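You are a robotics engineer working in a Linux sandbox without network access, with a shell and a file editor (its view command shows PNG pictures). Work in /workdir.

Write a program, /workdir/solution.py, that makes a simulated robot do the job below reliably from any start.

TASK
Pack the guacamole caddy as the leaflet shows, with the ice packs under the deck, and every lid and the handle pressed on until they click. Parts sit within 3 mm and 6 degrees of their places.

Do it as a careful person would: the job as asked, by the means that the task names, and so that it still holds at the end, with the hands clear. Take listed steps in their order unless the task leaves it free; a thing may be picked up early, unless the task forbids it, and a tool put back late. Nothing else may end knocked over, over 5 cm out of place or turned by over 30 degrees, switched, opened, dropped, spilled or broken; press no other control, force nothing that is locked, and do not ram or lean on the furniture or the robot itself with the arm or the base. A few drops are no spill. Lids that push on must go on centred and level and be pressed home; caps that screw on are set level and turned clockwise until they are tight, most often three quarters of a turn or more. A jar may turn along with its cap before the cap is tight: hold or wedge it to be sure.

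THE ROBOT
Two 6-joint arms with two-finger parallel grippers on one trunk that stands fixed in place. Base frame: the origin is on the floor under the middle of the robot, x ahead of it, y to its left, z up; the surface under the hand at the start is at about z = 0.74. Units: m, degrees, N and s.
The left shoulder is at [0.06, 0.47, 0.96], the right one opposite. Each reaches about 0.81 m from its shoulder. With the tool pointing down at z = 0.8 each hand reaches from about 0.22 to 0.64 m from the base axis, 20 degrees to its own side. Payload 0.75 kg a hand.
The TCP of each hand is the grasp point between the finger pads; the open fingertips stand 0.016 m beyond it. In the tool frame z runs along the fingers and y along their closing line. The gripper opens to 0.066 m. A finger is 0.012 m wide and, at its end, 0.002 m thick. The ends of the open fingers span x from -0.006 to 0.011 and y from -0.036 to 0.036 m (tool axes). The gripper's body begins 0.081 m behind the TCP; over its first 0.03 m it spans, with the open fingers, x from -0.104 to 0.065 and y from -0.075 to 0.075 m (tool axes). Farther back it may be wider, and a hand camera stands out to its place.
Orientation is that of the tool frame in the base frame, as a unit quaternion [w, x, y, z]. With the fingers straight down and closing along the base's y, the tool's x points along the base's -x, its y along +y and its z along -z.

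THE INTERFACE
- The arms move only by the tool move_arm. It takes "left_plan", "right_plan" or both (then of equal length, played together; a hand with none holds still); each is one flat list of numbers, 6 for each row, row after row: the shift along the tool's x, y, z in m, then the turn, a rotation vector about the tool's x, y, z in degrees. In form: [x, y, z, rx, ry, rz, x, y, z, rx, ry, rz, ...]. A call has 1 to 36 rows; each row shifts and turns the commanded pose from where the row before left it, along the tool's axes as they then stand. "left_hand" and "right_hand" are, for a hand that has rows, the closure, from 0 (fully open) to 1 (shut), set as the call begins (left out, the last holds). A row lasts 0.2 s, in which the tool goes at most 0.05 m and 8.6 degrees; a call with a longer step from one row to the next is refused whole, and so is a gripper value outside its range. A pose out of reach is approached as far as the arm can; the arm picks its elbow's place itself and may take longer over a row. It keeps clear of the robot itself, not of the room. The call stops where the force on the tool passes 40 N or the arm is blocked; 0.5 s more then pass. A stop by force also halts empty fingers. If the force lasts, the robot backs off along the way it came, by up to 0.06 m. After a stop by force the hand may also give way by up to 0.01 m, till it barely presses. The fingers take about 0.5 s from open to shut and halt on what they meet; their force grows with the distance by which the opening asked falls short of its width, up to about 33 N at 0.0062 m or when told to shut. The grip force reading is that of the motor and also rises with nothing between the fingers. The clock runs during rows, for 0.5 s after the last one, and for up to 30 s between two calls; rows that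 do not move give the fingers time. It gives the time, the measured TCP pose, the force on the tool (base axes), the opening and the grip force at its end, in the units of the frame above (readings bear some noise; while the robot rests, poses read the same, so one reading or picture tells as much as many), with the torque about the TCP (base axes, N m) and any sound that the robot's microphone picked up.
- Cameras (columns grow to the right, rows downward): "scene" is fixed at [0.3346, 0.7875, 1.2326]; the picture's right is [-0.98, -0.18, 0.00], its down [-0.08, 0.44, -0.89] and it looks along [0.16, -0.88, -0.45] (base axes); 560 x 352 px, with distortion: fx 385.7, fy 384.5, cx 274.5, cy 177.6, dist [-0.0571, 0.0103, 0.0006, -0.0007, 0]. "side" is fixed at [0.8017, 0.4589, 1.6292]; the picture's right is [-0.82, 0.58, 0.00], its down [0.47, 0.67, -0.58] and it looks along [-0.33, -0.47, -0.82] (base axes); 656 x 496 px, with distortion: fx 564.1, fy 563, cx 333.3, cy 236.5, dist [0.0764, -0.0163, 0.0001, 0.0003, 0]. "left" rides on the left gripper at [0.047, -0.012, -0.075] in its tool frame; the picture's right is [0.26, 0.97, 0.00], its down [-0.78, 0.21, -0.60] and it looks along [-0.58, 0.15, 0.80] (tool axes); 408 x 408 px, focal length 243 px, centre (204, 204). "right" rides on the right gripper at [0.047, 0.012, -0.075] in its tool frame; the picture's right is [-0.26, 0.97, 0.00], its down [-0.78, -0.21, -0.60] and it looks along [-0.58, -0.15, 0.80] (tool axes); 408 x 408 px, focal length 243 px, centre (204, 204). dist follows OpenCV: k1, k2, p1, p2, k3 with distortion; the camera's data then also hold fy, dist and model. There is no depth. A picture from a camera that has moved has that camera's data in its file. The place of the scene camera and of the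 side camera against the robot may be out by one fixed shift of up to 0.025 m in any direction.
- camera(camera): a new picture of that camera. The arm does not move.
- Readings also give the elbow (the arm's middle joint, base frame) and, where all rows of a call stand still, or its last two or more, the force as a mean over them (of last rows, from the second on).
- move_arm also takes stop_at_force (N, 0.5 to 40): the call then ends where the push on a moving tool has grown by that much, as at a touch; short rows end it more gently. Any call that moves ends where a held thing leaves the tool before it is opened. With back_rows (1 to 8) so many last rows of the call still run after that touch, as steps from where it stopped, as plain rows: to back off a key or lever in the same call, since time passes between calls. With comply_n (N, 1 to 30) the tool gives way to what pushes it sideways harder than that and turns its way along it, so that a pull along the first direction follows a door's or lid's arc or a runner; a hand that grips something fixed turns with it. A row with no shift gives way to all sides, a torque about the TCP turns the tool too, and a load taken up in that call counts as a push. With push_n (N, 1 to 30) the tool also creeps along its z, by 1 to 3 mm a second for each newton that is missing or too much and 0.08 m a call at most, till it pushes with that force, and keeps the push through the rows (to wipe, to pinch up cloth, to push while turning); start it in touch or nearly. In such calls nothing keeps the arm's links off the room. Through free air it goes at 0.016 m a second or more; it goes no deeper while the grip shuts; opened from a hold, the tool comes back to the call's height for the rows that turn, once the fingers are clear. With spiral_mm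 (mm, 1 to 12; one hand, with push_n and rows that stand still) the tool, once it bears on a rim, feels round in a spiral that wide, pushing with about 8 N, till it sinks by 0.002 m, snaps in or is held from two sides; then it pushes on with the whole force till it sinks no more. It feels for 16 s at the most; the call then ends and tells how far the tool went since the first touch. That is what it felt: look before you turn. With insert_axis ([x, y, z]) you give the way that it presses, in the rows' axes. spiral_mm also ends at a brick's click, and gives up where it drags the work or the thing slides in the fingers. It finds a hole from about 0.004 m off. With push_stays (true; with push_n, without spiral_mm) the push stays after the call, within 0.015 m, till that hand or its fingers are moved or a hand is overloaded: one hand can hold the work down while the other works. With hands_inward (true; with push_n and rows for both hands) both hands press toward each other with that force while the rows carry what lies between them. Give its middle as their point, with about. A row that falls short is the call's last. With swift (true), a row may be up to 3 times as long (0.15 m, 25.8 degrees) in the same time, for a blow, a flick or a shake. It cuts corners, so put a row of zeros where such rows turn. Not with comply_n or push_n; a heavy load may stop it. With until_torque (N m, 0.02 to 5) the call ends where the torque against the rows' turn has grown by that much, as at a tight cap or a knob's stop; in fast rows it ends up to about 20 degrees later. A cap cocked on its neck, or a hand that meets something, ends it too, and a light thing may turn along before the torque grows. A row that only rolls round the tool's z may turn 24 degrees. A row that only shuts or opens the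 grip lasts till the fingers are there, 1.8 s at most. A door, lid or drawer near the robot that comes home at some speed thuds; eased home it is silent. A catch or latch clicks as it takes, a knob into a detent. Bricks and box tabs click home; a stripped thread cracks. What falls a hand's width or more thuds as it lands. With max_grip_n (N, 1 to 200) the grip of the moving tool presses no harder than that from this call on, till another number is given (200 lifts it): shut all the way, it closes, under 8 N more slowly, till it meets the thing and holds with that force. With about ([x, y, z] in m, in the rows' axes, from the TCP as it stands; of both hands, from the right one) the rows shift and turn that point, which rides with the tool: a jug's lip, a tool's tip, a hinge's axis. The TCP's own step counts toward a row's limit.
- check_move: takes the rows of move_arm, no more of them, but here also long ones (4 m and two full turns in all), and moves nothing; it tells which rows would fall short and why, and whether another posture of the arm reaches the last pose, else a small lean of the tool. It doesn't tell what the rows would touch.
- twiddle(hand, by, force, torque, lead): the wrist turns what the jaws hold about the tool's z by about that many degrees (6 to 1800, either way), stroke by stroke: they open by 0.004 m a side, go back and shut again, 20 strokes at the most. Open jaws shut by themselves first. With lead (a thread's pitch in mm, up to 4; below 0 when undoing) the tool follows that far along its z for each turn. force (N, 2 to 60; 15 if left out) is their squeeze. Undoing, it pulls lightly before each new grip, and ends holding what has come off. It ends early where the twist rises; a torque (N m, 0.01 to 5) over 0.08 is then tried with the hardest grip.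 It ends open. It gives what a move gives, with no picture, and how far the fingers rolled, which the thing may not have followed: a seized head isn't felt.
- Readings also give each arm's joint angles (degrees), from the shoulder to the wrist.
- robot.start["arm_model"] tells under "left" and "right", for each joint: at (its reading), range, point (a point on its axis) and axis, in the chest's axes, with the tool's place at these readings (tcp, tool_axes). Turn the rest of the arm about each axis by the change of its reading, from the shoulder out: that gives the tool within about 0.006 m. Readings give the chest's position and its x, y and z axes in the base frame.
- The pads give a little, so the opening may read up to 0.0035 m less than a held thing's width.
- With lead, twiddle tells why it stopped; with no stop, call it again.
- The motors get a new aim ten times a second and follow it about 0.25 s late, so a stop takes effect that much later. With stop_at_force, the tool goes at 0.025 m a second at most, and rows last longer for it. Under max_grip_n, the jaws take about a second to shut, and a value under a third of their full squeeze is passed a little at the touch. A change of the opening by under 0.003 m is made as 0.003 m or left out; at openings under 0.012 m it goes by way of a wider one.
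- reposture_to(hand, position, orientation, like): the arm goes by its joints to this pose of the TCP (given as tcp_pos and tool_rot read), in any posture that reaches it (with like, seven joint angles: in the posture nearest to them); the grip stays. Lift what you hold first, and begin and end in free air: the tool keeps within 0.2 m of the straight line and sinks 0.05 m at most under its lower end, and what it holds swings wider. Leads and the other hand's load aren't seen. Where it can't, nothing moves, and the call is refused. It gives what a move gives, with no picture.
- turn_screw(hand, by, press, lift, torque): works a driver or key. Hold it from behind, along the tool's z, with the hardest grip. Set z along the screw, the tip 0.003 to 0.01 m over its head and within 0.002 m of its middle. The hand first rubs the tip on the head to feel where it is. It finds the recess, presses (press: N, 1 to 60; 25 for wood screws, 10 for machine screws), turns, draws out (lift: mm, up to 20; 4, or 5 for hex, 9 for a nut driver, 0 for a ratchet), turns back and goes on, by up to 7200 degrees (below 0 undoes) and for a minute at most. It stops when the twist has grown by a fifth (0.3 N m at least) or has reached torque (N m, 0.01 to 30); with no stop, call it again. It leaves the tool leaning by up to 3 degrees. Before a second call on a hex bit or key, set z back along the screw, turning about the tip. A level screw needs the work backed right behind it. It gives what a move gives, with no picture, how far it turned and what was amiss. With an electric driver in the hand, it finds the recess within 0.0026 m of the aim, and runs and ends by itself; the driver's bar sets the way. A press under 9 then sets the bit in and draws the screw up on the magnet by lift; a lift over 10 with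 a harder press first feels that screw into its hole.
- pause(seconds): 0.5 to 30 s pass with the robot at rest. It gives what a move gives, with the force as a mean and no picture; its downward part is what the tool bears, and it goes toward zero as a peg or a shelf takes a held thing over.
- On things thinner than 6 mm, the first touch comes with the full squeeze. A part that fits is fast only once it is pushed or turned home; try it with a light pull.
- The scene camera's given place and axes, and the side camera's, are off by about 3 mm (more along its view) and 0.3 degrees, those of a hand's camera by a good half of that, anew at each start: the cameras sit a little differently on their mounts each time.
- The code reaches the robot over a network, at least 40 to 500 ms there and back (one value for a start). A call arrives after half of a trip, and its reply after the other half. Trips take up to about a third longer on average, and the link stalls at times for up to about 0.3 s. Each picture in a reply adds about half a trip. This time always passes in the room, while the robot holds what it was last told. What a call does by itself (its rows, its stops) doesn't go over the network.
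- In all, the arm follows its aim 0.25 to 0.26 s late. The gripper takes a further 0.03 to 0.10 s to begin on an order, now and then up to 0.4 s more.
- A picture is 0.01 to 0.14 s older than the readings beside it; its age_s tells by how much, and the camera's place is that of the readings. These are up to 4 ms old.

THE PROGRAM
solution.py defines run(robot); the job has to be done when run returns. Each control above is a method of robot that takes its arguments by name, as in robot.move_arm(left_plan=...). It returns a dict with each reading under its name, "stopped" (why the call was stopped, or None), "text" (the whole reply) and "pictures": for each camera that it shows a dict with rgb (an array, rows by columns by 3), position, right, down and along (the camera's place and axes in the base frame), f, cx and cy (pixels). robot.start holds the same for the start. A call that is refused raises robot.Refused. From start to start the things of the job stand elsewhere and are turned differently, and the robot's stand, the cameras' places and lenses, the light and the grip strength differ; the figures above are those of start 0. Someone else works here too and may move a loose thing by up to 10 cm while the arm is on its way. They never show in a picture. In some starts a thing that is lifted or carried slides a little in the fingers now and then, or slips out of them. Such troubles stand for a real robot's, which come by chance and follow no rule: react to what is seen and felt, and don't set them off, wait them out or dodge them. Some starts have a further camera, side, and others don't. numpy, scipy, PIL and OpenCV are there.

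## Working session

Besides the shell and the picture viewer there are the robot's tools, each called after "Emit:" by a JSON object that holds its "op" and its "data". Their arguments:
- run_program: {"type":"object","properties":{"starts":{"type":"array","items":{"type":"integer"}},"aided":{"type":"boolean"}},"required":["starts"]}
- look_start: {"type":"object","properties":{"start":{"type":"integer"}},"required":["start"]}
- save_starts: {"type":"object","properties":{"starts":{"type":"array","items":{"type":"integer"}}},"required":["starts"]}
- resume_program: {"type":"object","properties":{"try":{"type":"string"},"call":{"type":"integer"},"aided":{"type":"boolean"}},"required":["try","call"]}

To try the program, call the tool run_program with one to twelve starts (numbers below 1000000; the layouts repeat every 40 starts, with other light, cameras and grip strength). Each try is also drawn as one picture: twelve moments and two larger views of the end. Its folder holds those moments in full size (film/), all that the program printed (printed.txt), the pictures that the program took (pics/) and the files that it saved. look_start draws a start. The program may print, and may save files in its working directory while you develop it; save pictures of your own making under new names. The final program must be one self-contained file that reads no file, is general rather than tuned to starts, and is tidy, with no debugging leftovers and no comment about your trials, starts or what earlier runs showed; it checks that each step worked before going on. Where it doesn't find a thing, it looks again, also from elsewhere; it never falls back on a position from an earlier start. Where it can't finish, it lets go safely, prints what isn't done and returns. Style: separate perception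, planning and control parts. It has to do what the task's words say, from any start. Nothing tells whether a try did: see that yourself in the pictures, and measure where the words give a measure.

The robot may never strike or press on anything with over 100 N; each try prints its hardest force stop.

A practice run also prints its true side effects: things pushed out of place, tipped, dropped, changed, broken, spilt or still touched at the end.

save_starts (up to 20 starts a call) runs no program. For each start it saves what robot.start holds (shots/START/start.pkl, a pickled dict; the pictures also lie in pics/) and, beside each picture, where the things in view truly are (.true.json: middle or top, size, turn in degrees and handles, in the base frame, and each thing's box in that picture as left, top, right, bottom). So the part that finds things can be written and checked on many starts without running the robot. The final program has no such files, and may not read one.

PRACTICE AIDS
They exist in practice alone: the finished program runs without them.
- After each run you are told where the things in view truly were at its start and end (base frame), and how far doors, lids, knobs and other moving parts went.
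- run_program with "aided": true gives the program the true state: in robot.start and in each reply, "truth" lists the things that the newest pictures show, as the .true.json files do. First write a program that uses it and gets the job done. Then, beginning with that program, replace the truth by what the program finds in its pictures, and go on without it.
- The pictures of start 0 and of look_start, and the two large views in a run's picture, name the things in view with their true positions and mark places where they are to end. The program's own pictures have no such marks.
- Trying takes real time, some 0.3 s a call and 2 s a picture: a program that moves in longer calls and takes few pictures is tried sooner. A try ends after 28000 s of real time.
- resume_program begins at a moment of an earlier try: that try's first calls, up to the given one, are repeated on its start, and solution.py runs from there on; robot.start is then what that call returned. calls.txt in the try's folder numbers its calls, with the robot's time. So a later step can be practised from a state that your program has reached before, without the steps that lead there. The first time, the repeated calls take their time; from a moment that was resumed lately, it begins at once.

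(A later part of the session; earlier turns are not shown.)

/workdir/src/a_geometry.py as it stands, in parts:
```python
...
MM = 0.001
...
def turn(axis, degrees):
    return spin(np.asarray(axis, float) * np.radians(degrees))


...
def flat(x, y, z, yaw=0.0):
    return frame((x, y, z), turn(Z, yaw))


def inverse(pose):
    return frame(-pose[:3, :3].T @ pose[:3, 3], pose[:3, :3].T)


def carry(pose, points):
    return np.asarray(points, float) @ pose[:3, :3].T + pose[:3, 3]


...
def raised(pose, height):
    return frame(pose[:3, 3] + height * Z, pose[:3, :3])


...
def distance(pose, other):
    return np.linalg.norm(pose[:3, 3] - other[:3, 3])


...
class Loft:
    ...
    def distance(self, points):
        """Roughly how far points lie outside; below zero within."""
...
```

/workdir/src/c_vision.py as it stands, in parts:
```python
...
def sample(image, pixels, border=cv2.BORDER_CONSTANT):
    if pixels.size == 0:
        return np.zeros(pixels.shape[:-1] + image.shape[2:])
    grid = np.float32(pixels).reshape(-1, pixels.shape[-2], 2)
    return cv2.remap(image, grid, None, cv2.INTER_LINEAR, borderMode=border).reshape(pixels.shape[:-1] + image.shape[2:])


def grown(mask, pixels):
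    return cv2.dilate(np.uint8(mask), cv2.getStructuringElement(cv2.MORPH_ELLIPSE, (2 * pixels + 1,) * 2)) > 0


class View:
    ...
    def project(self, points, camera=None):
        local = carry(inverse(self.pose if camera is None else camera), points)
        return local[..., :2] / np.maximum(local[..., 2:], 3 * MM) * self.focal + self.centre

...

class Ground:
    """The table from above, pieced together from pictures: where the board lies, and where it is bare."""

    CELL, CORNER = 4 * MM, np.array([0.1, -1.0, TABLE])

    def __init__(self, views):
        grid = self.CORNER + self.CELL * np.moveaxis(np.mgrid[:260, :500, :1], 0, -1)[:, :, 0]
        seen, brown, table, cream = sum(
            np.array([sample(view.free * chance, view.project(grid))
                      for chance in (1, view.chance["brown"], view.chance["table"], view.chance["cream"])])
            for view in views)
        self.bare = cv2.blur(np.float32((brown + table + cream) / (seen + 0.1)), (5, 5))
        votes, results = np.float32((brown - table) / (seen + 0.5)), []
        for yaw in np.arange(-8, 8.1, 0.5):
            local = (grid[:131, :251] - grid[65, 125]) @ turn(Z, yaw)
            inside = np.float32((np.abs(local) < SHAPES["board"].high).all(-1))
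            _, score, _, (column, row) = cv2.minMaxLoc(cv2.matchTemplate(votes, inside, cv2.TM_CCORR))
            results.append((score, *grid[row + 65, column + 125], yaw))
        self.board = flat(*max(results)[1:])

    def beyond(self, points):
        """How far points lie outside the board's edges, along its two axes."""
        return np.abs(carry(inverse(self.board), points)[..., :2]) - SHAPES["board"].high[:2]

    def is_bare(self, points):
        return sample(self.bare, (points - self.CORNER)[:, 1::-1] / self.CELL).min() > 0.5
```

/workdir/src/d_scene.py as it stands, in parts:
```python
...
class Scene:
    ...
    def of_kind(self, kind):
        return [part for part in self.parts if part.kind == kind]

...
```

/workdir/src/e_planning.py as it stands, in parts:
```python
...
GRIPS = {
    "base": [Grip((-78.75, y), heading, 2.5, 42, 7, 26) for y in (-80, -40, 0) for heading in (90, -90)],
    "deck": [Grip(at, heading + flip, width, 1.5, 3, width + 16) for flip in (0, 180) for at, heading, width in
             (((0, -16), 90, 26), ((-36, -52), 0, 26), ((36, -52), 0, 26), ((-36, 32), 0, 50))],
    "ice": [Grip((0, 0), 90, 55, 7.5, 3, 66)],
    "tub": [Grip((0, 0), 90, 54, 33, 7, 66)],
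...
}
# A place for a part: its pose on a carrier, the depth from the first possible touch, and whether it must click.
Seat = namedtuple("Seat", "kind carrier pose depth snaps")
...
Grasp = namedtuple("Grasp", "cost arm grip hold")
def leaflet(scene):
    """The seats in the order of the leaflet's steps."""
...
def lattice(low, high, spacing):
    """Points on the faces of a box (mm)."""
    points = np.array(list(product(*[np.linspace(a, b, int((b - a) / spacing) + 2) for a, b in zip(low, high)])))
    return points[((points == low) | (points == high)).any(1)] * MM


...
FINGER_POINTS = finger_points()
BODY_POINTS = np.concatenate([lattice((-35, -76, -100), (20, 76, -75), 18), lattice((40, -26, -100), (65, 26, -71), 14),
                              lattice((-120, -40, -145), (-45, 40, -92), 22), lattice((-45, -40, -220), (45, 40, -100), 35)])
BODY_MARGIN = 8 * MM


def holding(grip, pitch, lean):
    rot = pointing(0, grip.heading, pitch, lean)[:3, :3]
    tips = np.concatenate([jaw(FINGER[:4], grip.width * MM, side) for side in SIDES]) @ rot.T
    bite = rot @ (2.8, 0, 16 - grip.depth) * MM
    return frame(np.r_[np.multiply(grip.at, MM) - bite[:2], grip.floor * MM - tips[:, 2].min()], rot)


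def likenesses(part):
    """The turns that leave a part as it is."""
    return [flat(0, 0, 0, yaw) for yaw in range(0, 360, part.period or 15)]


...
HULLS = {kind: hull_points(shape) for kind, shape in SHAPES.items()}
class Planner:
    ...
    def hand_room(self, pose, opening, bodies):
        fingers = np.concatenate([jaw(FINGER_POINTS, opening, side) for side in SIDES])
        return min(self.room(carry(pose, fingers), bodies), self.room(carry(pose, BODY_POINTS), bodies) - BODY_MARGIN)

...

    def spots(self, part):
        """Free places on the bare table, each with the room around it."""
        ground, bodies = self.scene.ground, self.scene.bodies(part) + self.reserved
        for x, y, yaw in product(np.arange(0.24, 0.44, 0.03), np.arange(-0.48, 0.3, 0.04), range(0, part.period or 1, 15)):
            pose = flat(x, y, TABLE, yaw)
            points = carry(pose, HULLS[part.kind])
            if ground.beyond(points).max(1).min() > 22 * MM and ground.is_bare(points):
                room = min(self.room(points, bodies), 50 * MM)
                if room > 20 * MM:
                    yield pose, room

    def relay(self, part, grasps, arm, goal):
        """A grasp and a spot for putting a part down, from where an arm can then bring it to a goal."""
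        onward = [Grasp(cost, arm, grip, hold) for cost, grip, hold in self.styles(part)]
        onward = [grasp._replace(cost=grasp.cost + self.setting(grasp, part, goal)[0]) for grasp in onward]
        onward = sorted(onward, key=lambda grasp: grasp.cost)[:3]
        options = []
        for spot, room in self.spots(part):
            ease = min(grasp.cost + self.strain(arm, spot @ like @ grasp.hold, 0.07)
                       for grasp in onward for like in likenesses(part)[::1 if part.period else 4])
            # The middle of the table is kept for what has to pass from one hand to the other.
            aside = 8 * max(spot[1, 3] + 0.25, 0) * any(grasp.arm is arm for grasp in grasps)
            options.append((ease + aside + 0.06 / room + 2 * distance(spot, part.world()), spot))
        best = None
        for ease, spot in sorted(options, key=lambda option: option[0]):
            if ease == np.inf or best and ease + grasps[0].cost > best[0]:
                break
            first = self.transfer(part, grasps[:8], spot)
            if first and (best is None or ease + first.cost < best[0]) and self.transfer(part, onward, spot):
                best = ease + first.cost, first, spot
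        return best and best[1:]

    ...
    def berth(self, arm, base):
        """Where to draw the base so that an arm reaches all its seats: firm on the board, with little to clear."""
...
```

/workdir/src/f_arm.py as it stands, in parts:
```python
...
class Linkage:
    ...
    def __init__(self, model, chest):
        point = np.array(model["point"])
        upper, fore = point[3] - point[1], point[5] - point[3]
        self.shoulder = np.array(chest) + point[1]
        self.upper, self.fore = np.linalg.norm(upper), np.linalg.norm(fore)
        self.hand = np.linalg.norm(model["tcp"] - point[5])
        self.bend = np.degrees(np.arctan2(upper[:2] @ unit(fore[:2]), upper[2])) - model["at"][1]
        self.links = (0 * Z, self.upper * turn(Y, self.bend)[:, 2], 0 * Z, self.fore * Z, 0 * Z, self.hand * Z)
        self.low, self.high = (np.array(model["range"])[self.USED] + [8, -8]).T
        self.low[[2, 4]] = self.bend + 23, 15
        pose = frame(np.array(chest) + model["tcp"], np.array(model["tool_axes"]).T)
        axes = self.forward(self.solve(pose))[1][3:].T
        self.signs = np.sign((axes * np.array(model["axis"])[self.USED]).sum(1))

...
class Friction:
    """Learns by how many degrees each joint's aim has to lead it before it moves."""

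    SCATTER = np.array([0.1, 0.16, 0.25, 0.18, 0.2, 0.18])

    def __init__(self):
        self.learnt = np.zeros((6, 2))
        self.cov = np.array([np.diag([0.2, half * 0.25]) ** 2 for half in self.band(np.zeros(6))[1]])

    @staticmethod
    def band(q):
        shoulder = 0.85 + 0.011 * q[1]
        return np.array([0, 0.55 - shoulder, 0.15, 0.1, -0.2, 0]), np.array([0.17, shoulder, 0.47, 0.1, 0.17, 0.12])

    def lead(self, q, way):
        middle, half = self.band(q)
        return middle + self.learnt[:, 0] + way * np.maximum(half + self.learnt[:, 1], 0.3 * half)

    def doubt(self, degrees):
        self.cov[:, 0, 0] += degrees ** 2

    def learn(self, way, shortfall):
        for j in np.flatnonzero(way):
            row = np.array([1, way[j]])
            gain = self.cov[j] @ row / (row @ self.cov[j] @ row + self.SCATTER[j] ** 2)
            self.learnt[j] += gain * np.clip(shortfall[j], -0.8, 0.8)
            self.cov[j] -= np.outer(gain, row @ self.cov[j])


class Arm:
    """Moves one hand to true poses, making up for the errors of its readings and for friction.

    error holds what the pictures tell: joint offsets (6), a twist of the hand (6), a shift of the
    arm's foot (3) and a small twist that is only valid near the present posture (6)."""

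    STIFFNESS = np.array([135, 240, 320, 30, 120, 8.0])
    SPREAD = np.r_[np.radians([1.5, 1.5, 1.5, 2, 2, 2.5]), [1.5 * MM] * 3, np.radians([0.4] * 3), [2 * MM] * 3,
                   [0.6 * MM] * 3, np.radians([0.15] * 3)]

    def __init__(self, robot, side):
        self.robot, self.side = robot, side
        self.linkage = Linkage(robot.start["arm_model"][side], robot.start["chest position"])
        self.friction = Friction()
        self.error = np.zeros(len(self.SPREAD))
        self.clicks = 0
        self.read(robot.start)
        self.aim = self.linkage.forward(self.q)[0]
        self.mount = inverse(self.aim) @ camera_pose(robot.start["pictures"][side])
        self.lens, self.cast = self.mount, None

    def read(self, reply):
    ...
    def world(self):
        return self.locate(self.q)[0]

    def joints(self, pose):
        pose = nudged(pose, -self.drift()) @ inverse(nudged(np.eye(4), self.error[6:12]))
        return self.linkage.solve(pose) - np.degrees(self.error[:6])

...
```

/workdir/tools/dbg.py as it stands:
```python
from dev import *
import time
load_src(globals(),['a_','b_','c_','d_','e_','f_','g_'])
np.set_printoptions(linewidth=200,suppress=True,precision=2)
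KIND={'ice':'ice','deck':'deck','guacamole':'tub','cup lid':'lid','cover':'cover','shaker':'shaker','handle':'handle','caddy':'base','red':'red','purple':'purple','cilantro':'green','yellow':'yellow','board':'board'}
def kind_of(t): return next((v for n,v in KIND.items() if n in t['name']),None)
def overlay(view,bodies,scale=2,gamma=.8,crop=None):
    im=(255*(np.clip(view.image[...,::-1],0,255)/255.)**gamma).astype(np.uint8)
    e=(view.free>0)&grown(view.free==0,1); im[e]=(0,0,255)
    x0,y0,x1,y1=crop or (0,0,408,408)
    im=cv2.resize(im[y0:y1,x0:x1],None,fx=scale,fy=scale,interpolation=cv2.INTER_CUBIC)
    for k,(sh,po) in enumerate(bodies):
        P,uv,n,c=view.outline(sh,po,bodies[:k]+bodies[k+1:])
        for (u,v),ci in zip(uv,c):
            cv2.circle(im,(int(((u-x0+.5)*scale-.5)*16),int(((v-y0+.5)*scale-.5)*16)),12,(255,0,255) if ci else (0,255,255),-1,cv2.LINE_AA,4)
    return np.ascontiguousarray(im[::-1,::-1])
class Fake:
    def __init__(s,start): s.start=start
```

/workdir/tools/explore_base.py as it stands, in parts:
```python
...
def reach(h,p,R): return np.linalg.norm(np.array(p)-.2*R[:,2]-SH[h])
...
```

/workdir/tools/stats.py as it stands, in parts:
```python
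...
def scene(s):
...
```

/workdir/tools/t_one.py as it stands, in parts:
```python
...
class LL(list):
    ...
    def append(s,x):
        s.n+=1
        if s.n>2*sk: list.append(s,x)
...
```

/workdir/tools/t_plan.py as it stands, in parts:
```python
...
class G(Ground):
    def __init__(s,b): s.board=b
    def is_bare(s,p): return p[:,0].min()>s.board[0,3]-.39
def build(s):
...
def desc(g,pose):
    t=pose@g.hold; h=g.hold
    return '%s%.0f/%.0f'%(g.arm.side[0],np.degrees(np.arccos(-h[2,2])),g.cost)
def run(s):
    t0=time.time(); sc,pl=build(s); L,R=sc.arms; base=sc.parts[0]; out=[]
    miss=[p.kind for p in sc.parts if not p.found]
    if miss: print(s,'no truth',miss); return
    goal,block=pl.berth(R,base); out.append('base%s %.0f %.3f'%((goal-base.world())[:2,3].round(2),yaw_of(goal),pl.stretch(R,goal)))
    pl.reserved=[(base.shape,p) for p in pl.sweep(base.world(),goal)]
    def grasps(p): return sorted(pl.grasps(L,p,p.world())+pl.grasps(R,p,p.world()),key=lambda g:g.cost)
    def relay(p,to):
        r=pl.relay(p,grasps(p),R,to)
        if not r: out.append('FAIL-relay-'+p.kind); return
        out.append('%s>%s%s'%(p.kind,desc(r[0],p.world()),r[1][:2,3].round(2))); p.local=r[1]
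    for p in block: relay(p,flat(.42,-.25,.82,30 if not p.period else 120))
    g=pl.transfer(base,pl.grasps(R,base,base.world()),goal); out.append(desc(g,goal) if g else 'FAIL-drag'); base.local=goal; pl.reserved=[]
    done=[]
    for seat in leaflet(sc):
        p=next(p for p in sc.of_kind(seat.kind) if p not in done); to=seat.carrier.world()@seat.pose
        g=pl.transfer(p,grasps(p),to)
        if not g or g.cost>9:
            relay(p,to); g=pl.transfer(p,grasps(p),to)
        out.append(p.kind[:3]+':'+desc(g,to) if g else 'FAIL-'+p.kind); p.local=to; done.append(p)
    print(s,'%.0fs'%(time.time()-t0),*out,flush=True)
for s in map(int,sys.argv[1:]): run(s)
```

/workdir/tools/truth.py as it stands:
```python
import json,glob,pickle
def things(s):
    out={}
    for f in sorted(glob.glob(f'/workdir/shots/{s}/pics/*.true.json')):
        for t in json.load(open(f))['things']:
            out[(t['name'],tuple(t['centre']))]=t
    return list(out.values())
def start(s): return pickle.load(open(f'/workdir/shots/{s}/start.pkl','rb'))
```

```bash
cd /workdir && python - <<'E'
import re
p='src/c_vision.py'; s=open(p).read()
a=s.index('class Ground:')
s=s[:a]+'''class Ground:
    """The table from above, pieced together from pictures: where the board lies, and where it is bare."""

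    CELL, CORNER = 4 * MM, np.array([0.1, -1.0, TABLE])
    GRID = CORNER + CELL * np.moveaxis(np.mgrid[:260, :500, :1], 0, -1)[:, :, 0]

    def __init__(self, views):
        seen, brown, table, cream = sum(
            np.array([sample(view.free * chance, view.project(self.GRID))
                      for chance in (1, view.chance["brown"], view.chance["table"], view.chance["cream"])])
            for view in views)
        self.bare = cv2.blur(np.float32((brown + table + cream) / (seen + 0.1)), (5, 5)) > 0.5
        votes, results = np.float32((brown - table) / (seen + 0.5)), []
        for yaw in np.arange(-8, 8.1, 0.5):
            local = (self.GRID[:131, :251] - self.GRID[65, 125]) @ turn(Z, yaw)
            inside = np.float32((np.abs(local) < SHAPES["board"].high).all(-1))
            _, score, _, (column, row) = cv2.minMaxLoc(cv2.matchTemplate(votes, inside, cv2.TM_CCORR))
            results.append((score, *self.GRID[row + 65, column + 125], yaw))
        self.board = flat(*max(results)[1:])

    def beyond(self, points):
        """How far points lie outside the board's edges, along its two axes."""
        return np.abs(carry(inverse(self.board), points)[..., :2]) - SHAPES["board"].high[:2]

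    def cells(self, points):
        return (points - self.CORNER)[..., 1::-1] / self.CELL

    def clearance(self, bodies):
        """A map of how far each place on the table is from the board, from these bodies and from all that isn't bare."""
        free = np.uint8(grown(self.bare, 4) & (self.beyond(self.GRID).max(-1) > 0))
        for shape, pose in bodies:
            cv2.fillConvexPoly(free, cv2.convexHull(np.int32(np.round(self.cells(carry(pose, shape.points))))), 0)
        return cv2.distanceTransform(free, cv2.DIST_L2, 5) * self.CELL
'''
open(p,'w').write(s)

p='src/e_planning.py'; s=open(p).read()
a=s.index('    def spots(self'); b=s.index('    @staticmethod\n    def sweep')
s=s[:a]+'''    def spots(self, part):
        """Free places on the bare table, each with the room around it."""
        ground = self.scene.ground
        clearance = ground.clearance(self.scene.bodies(part) + self.reserved)
        step = 0.01 if part.kind == "deck" else 0.03
        places = np.array(list(product(np.arange(0.24, 0.44, step), np.arange(-0.52, 0.3, 0.03), [TABLE])))
        for yaw in range(0, part.period or 1, 15):
            rooms = sample(clearance, ground.cells(places[:, None] + HULLS[part.kind] @ turn(Z, yaw).T)).min(1)
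            for place, room in zip(places[rooms > 14 * MM], rooms[rooms > 14 * MM]):
                yield flat(*place, yaw), min(room, 50 * MM)

    def relay(self, part, grasps, arm, goal, bodies):
        """How to put a part down so that an arm can bring it on to a goal among bodies: grasp, spot, onward cost."""
        onward = [Grasp(cost + self.best_turn(arm, part, goal, hold, grip.width * MM, bodies)[0], arm, grip, hold)
                  for cost, grip, hold in self.styles(part)]
        onward = sorted(onward, key=lambda grasp: grasp.cost)[:8]
        # The middle of the table is kept for what has to pass from one hand to the other.
        passing = all(grasp.arm is not arm for grasp in grasps)
        options = [(20 * max(spot[1, 3] + 0.3, 0) * (not passing) + 0.06 / room + 2 * distance(spot, part.world()), spot)
                   for spot, room in self.spots(part)]
        best = np.inf, None
        for cost, spot in sorted(options, key=lambda option: option[0]):
            if not grasps or cost + grasps[0].cost + onward[0].cost + 2 > best[0]:
                break
            first = self.transfer(part, grasps[:8], spot, best[0] - cost - onward[0].cost)
            second = first and self.transfer(part, onward, spot, best[0] - cost - first.cost)
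            if second:
                best = cost + first.cost + second.cost, (first, spot, second.cost)
        return best[1]

'''+s[b:]
a=s.index('    @staticmethod\n    def strain'); b=s.index('    def spots(self')
s=s[:a]+'''    @staticmethod
    def strain(arm, pose, rise):
        """What it costs an arm to work at a pose and that far above it; infinite out of reach."""
        q = arm.joints(pose)
        slack = arm.linkage.slack(q)
        if slack > 0:
            slack = min(slack, arm.linkage.slack(arm.joints(raised(pose, rise))))
        return np.inf if slack <= 0 else abs(q[5]) / 120 + 10 / (slack + 2)

    def best_turn(self, arm, part, pose, hold, opening, bodies, limit=np.inf):
        """The cost of the easiest of a part's likenesses for a hand with this hold, and that likeness."""
        best = np.inf, None
        turns = [(self.strain(arm, pose @ like @ hold, RISE), like) for like in likenesses(part)]
        for cost, like in sorted(turns, key=lambda each: each[0]):
            if cost >= min(best[0], limit):
                break
            room = self.hand_room(pose @ like @ hold, opening, bodies) / MM
            if room > 0 and cost + 10 / (room + 2) < min(best[0], limit):
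                best = cost + 10 / (room + 2), like
        return best

    @staticmethod
    def styles(part):
        """The ways to hold a part, each with what it costs to tip the hand and to hold it off its middle."""
        options = [(pitch / 12 + abs(lean) / 15 + abs(grip.at[0]) / 15, grip, pitch, lean)
                   for grip in GRIPS[part.kind] for pitch in PITCHES for lean in LEANS.get(part.kind, [0])]
        return [(cost, grip, holding(grip, pitch, lean)) for cost, grip, pitch, lean in sorted(options)]

    def grasps(self, part, arms):
        """All the ways in which these arms can take a part where it lies, the easiest first."""
        bodies, found = self.scene.bodies(part), []
        for arm, (cost, grip, hold) in product(arms, self.styles(part)):
            extra, like = self.best_turn(arm, part, part.world(), hold, grip.opening * MM, bodies)
            if like is not None:
                found.append(Grasp(cost + extra, arm, grip, like @ hold))
        return sorted(found, key=lambda grasp: grasp.cost)

    def setting(self, grasp, part, goal, limit=np.inf):
        """The cost of setting a part down at a goal, and the likeness of the goal to aim for."""
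        opening = (grasp.grip.width + 2) * MM
        return self.best_turn(grasp.arm, part, goal, grasp.hold, opening, self.scene.bodies(part), limit)

    def transfer(self, part, grasps, goal, limit=np.inf):
        """The best of these grasps for bringing a part to a goal, or None."""
        best = None
        for grasp in grasps:
            if grasp.cost < limit:
                cost = grasp.cost + self.setting(grasp, part, goal, limit - grasp.cost)[0]
                if cost < limit:
                    best, limit = grasp._replace(cost=cost), cost
        return best

'''+s[b:]
s=s.replace('''# A place for a part:''','''PITCHES = (0, 5, 10, 15, 20, 25, 30, 35, 39, 42, 45)
LEANS = {"handle": (0, 10, -10, 20, -20), "ice": (0, 5, -5), "tub": (0, 5, -5)}
RISE = 70 * MM
# A place for a part:''')
s=s.replace('''BODY_POINTS = np.concatenate([lattice((-35, -76, -100), (20, 76, -75), 18), lattice((40, -26, -100), (65, 26, -71), 14),
                              lattice((-120, -40, -145), (-45, 40, -92), 22), lattice((-45, -40, -220), (45, 40, -100), 35)])
BODY_MARGIN = 8 * MM''','''BODY_POINTS = np.concatenate([
    lattice((-35, -76, -100), (20, 76, -75), 18), lattice((40, -26, -100), (65, 26, -71), 14),
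    lattice((-104, -40, -111), (-45, 40, -90), 22), lattice((-120, -40, -145), (-45, 40, -111), 22),
    lattice((-45, -40, -220), (45, 40, -100), 35)])
BODY_MARGIN = 6 * MM''')
open(p,'w').write(s)
p='src/f_arm.py'; s=open(p).read()
s=s.replace("self.bend + 23, 15","self.bend + 20, 15")
open(p,'w').write(s)

p='tools/t_plan.py'; s=open(p).read()
s=s.replace('''    def __init__(s,b): s.board=b
    def is_bare(s,p): return p[:,0].min()>s.board[0,3]-.39''','''    def __init__(s,b): s.board=b; s.bare=s.GRID[...,0]>b[0,3]-.39''')
a=s.index('    def grasps(p)'); b=s.index("    print(s,'%.0fs'")
s=s[:a]+'''    def grasps(p): return pl.grasps(p,[L,R])
    def relay(p,to,bodies):
        r=pl.relay(p,grasps(p),R,to,bodies)
        if not r: out.append('FAIL-relay-'+p.kind); return
        out.append('%s>%s%s'%(p.kind,desc(r[0],p.world()),r[1][:2,3].round(2))); p.local=r[1]
    for p in block: relay(p,goal@flat(0,.082,.04,90),[])
    g=pl.transfer(base,pl.grasps(base,[R]),goal); out.append(desc(g,goal) if g else 'FAIL-drag'); base.local=goal; pl.reserved=[]
    done=[]
    for seat in leaflet(sc):
        p=next(p for p in sc.of_kind(seat.kind) if p not in done); to=seat.carrier.world()@seat.pose
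        g=pl.transfer(p,grasps(p),to)
        if not g or g.cost>11:
            relay(p,to,sc.bodies(p)); g=pl.transfer(p,grasps(p),to)
        out.append(p.kind[:3]+':'+desc(g,to) if g else 'FAIL-'+p.kind); p.local=to; done.append(p)
'''+s[b:]
open(p,'w').write(s)
E
cd tools && (timeout 500 python t_plan.py 0 3 & timeout 500 python t_plan.py 11 18; wait)
```

```text
11 12s base[-0.11 -0.02] 20 0.616 tub>r5/3[ 0.36 -0.37] cover>r0/2[ 0.36 -0.25] r5/9 ice>l0/2[0.3  0.02] ice:r10/6 ice>l16/5[ 0.33 -0.07] ice:r10/7 deck>l39/9[0.34 0.02] dec:r10/7 tub:r10/7 red:r20/7 FAIL-relay-purple FAIL-purple gre:r15/6 yel:r39/9 cov:r10/5 lid:r15/5 lid:r15/4 lid:r0/3 lid:r0/4 sha:r15/5 han:r18/4
0 12s base[-0.11 -0.03] 20 0.594 tub>r5/3[ 0.3  -0.31] cover>r0/3[ 0.3  -0.52] r0/8 ice>l0/2[0.27 0.02] ice:r0/5 ice>l0/2[0.27 0.05] ice:r10/7 deck>l15/6[0.29 0.02] dec:r10/7 tub:r7/7 red:r10/5 pur:r30/8 gre:r5/7 yel:r25/7 cov:r10/5 lid:r10/5 lid:r10/4 lid:r0/4 lid:r10/5 sha:r5/4 han:r10/3
18 9s base[-0.1 -0. ] 30 0.575 tub>r0/2[ 0.3  -0.37] r0/8 ice>l0/2[ 0.27 -0.01] ice:r0/5 ice:r11/9 deck>l30/9[0.3  0.05] dec:r10/7 tub:r0/5 red:r5/5 pur:r25/7 gre:r0/5 yel:r25/7 cov:r0/4 lid:r5/3 lid:r5/4 lid:r0/2 lid:r0/2 sha:r0/3 han:r10/3
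3 13s base[-0.11 -0.02] 30 0.635 tub>l16/4[ 0.27 -0.1 ] cover>r0/3[ 0.33 -0.31] r10/9 ice>l0/2[0.27 0.08] ice:r10/7 ice>l0/2[0.27 0.08] ice:r21/8 deck>l10/6[0.28 0.11] dec:r10/9 tub:r15/7 red:r20/7 pur:r35/9 gre:r5/5 yel:r25/7 cov:r20/6 lid:r20/5 lid:r20/5 lid:r5/3 lid:r0/4 sha:r15/5 han:r20/3
```

```bash
cd /workdir/tools && python - <<'E'
import sys; sys.argv=['x']
from t_plan import *
sc,pl=build(11); L,R=sc.arms
print(R.linkage.upper,R.linkage.fore,R.linkage.hand,R.linkage.bend,R.linkage.low,R.linkage.high,R.linkage.shoulder)
p=sc.of_kind('purple')[0]; print(p.world()[:3,3])
B=[(q.shape,q.world()) for q in sc.parts if q is not p and q.kind not in('red','base','tub','cover')]
for pitch in (39,42,45,48,51):
  for yaw in(0,15,30):
    t=p.world()@flat(0,0,0,yaw)@holding(GRIPS['purple'][0],pitch,0)
    print(pitch,yaw,R.joints(t),R.joints(raised(t,.07))[2].round(1),round(pl.hand_room(t,.066,B)*1000,1))
E
```

```text
0.3058759389033403 0.2999524295617556 0.19981353807988086 11.227145901388319 [-167.    -96.     31.23 -167.     15.   -167.  ] [167.  62. 170. 167. 118. 167.] [ 0.06 -0.47  0.96]
[ 0.77 -0.35  0.75]
39 0 [   0.54   75.7    17.81   35.65  102.85 -112.43] 17.8 9.1
39 15 [   1.85   75.69   17.81   31.39  110.43 -124.31] 17.8 4.3
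39 30 [   3.56   75.69   17.81   25.45  116.78 -137.04] 17.8 5.6
42 0 [  -0.02   76.22   17.81   38.28  103.92 -112.55] 17.8 7.4
42 15 [   1.39   76.19   17.81   33.76  111.94 -124.05] 17.8 3.0
42 30 [   3.2    76.17   17.81   27.46  118.69 -136.56] 17.8 4.9
45 0 [  -0.55   76.77   17.81   40.9   104.99 -112.62] 17.8 5.5
45 15 [   0.95   76.72   17.81   36.15  113.43 -123.73] 17.8 2.0
45 30 [   2.87   76.68   17.81   29.52  120.57 -136.  ] 17.8 4.5
48 0 [  -1.05   77.35   17.81   43.53  106.05 -112.64] 17.8 3.5
48 15 [   0.54   77.27   17.81   38.56  114.9  -123.33] 17.8 1.3
48 30 [   2.56   77.21   17.81   31.62  122.41 -135.34] 17.8 3.7
51 0 [  -1.52   77.95   17.81   46.15  107.11 -112.6 ] 17.8 1.6
51 15 [   0.16   77.85   17.81   41.    116.34 -122.85] 17.8 -0.4
51 30 [   2.27   77.77   17.81   33.78  124.22 -134.6 ] 17.8 3.5
```

```bash
cd /workdir/tools && python - <<'E'
import sys; sys.argv=['x']
from t_plan import *
sc,pl=build(11); L,R=sc.arms
p=sc.of_kind('purple')[0]
B=[(q.shape,q.world()) for q in sc.parts if q is not p and q.kind not in('red','base','tub','cover')]
for pitch in (39,42,45,48):
  for yaw in(-15,0,15,30):
    t=flat(*p.world()[:3,3],yaw)@holding(GRIPS['purple'][0],pitch,0)
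    print(pitch,yaw,R.joints(t),R.joints(raised(t,.07))[2].round(1),round(pl.hand_room(t,.066,B)*1000,1), min(B,key=lambda b:pl.hand_room(t,.066,[b]))[1][:3,3])
E
```

```text
39 -15 [ 14.87  75.75  17.81 -22.91  53.64  38.12] 17.8 12.4 [ 0.75 -0.42  0.75]
39 0 [ 11.89  68.88  31.7  -11.26  41.58  17.76] 27.2 5.4 [ 0.75 -0.42  0.75]
39 15 [ 8.66 68.05 33.36  6.22 39.92 -9.71] 29.2 4.4 [ 0.75 -0.42  0.75]
39 30 [  5.56  74.    21.34  19.87  50.   -32.53] 17.8 9.1 [ 0.68 -0.44  0.75]
42 -15 [ 15.27  72.5   25.73 -27.33  47.28  42.76] 20.3 12.2 [ 0.75 -0.42  0.75]
42 0 [ 12.05  65.93  39.04 -14.29  34.49  20.87] 36.6 4.6 [ 0.75 -0.42  0.75]
42 15 [  8.57  65.27  40.39   7.96  32.77 -11.49] 38.0 3.1 [ 0.75 -0.42  0.75]
42 30 [  5.23  69.42  31.97  24.74  42.07 -37.81] 28.6 3.9 [ 0.68 -0.44  0.75]
45 -15 [ 15.66  69.31  33.66 -33.12  41.29  48.86] 31.5 12.1 [ 0.75 -0.42  0.75]
45 0 [ 12.22  63.97  44.53 -18.35  28.39  24.97] 43.1 4.2 [ 0.75 -0.42  0.75]
45 15 [  8.48  63.37  45.75  10.39  26.44 -13.94] 44.3 2.1 [ 0.75 -0.42  0.75]
45 30 [  4.9   66.97  38.42  30.37  36.39 -43.58] 36.6 -1.2 [ 0.68 -0.44  0.75]
48 -15 [ 16.04  67.42  39.08 -39.74  36.82  55.58] 38.1 11.9 [ 0.75 -0.42  0.75]
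48 0 [ 12.38  62.6   48.95 -24.12  22.94  30.77] 48.2 3.3 [ 0.75 -0.42  0.75]
48 15 [  8.39  62.03  50.11  14.05  20.62 -17.62] 49.4 1.3 [ 0.75 -0.42  0.75]
48 30 [  4.59  65.36  43.29  37.25  31.8  -50.51] 42.4 -3.8 [ 0.68 -0.44  0.75]
```

```bash
cd /workdir/tools && python - <<'E'
import sys; sys.argv=['x']
from t_plan import *
sc,pl=build(11); L,R=sc.arms
base=sc.parts[0]; base.local=pl.berth(R,base)[0]
for seat in leaflet(sc)[:5]:
    p=sc.of_kind(seat.kind)[0]; p.local=seat.carrier.world()@seat.pose
sc.of_kind('cover')[0].local=flat(.36,-.25,.74)
seat=leaflet(sc)[5]; p=sc.of_kind('purple')[0]; to=seat.carrier.world()@seat.pose
B=[(q.shape,q.world(),q.kind) for q in sc.parts if q is not p]
for pitch in (42,):
  for yaw in range(-60,91,15):
    t=flat(*to[:3,3],yaw)@holding(GRIPS['purple'][0],pitch,0)
    print(pitch,yaw,R.joints(t),R.joints(raised(t,.07))[4].round(1),min((round(pl.hand_room(t,.052,[b[:2]])*1000,1),b[2]) for b in B))
print([(g.cost.round(1),desc(g,0*np.eye(4))) for g in pl.grasps(p,[R])])
E
```

```text
42 -60 [ 35.09  73.95  17.81 -41.83  92.09  94.97] 97.0 (np.float64(2.0), 'base')
42 -45 [ 34.94  57.51  50.84 -44.58  69.82  95.35] 76.2 (np.float64(2.0), 'base')
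42 -30 [ 33.78  49.53  66.78 -48.29  53.53  90.17] 59.6 (np.float64(2.0), 'base')
42 -15 [ 31.54  44.03  77.72 -51.26  38.51  82.38] 44.7 (np.float64(2.0), 'base')
42 0 [ 28.25  40.42  84.87 -49.98  24.43  69.08] 31.2 (np.float64(2.0), 'base')
42 15 [ 24.2   38.63  88.43 -28.74  12.85  34.99] 21.7 (np.float64(2.0), 'base')
42 30 [ 19.87  38.67  88.34  30.86  13.26 -37.75] 22.0 (np.float64(2.0), 'base')
42 45 [ 15.85  40.56  84.61  50.27  25.08 -69.98] 31.8 (np.float64(2.0), 'base')
42 60 [ 12.61  44.25  77.28  51.16  39.22 -82.84] 45.4 (np.float64(2.0), 'base')
42 75 [ 10.41  49.85  66.15  48.11  54.28 -90.47] 60.4 (np.float64(2.0), 'base')
42 90 [  9.31  57.99  49.88  44.41  70.66 -95.53] 77.1 (np.float64(2.0), 'base')
[]
```

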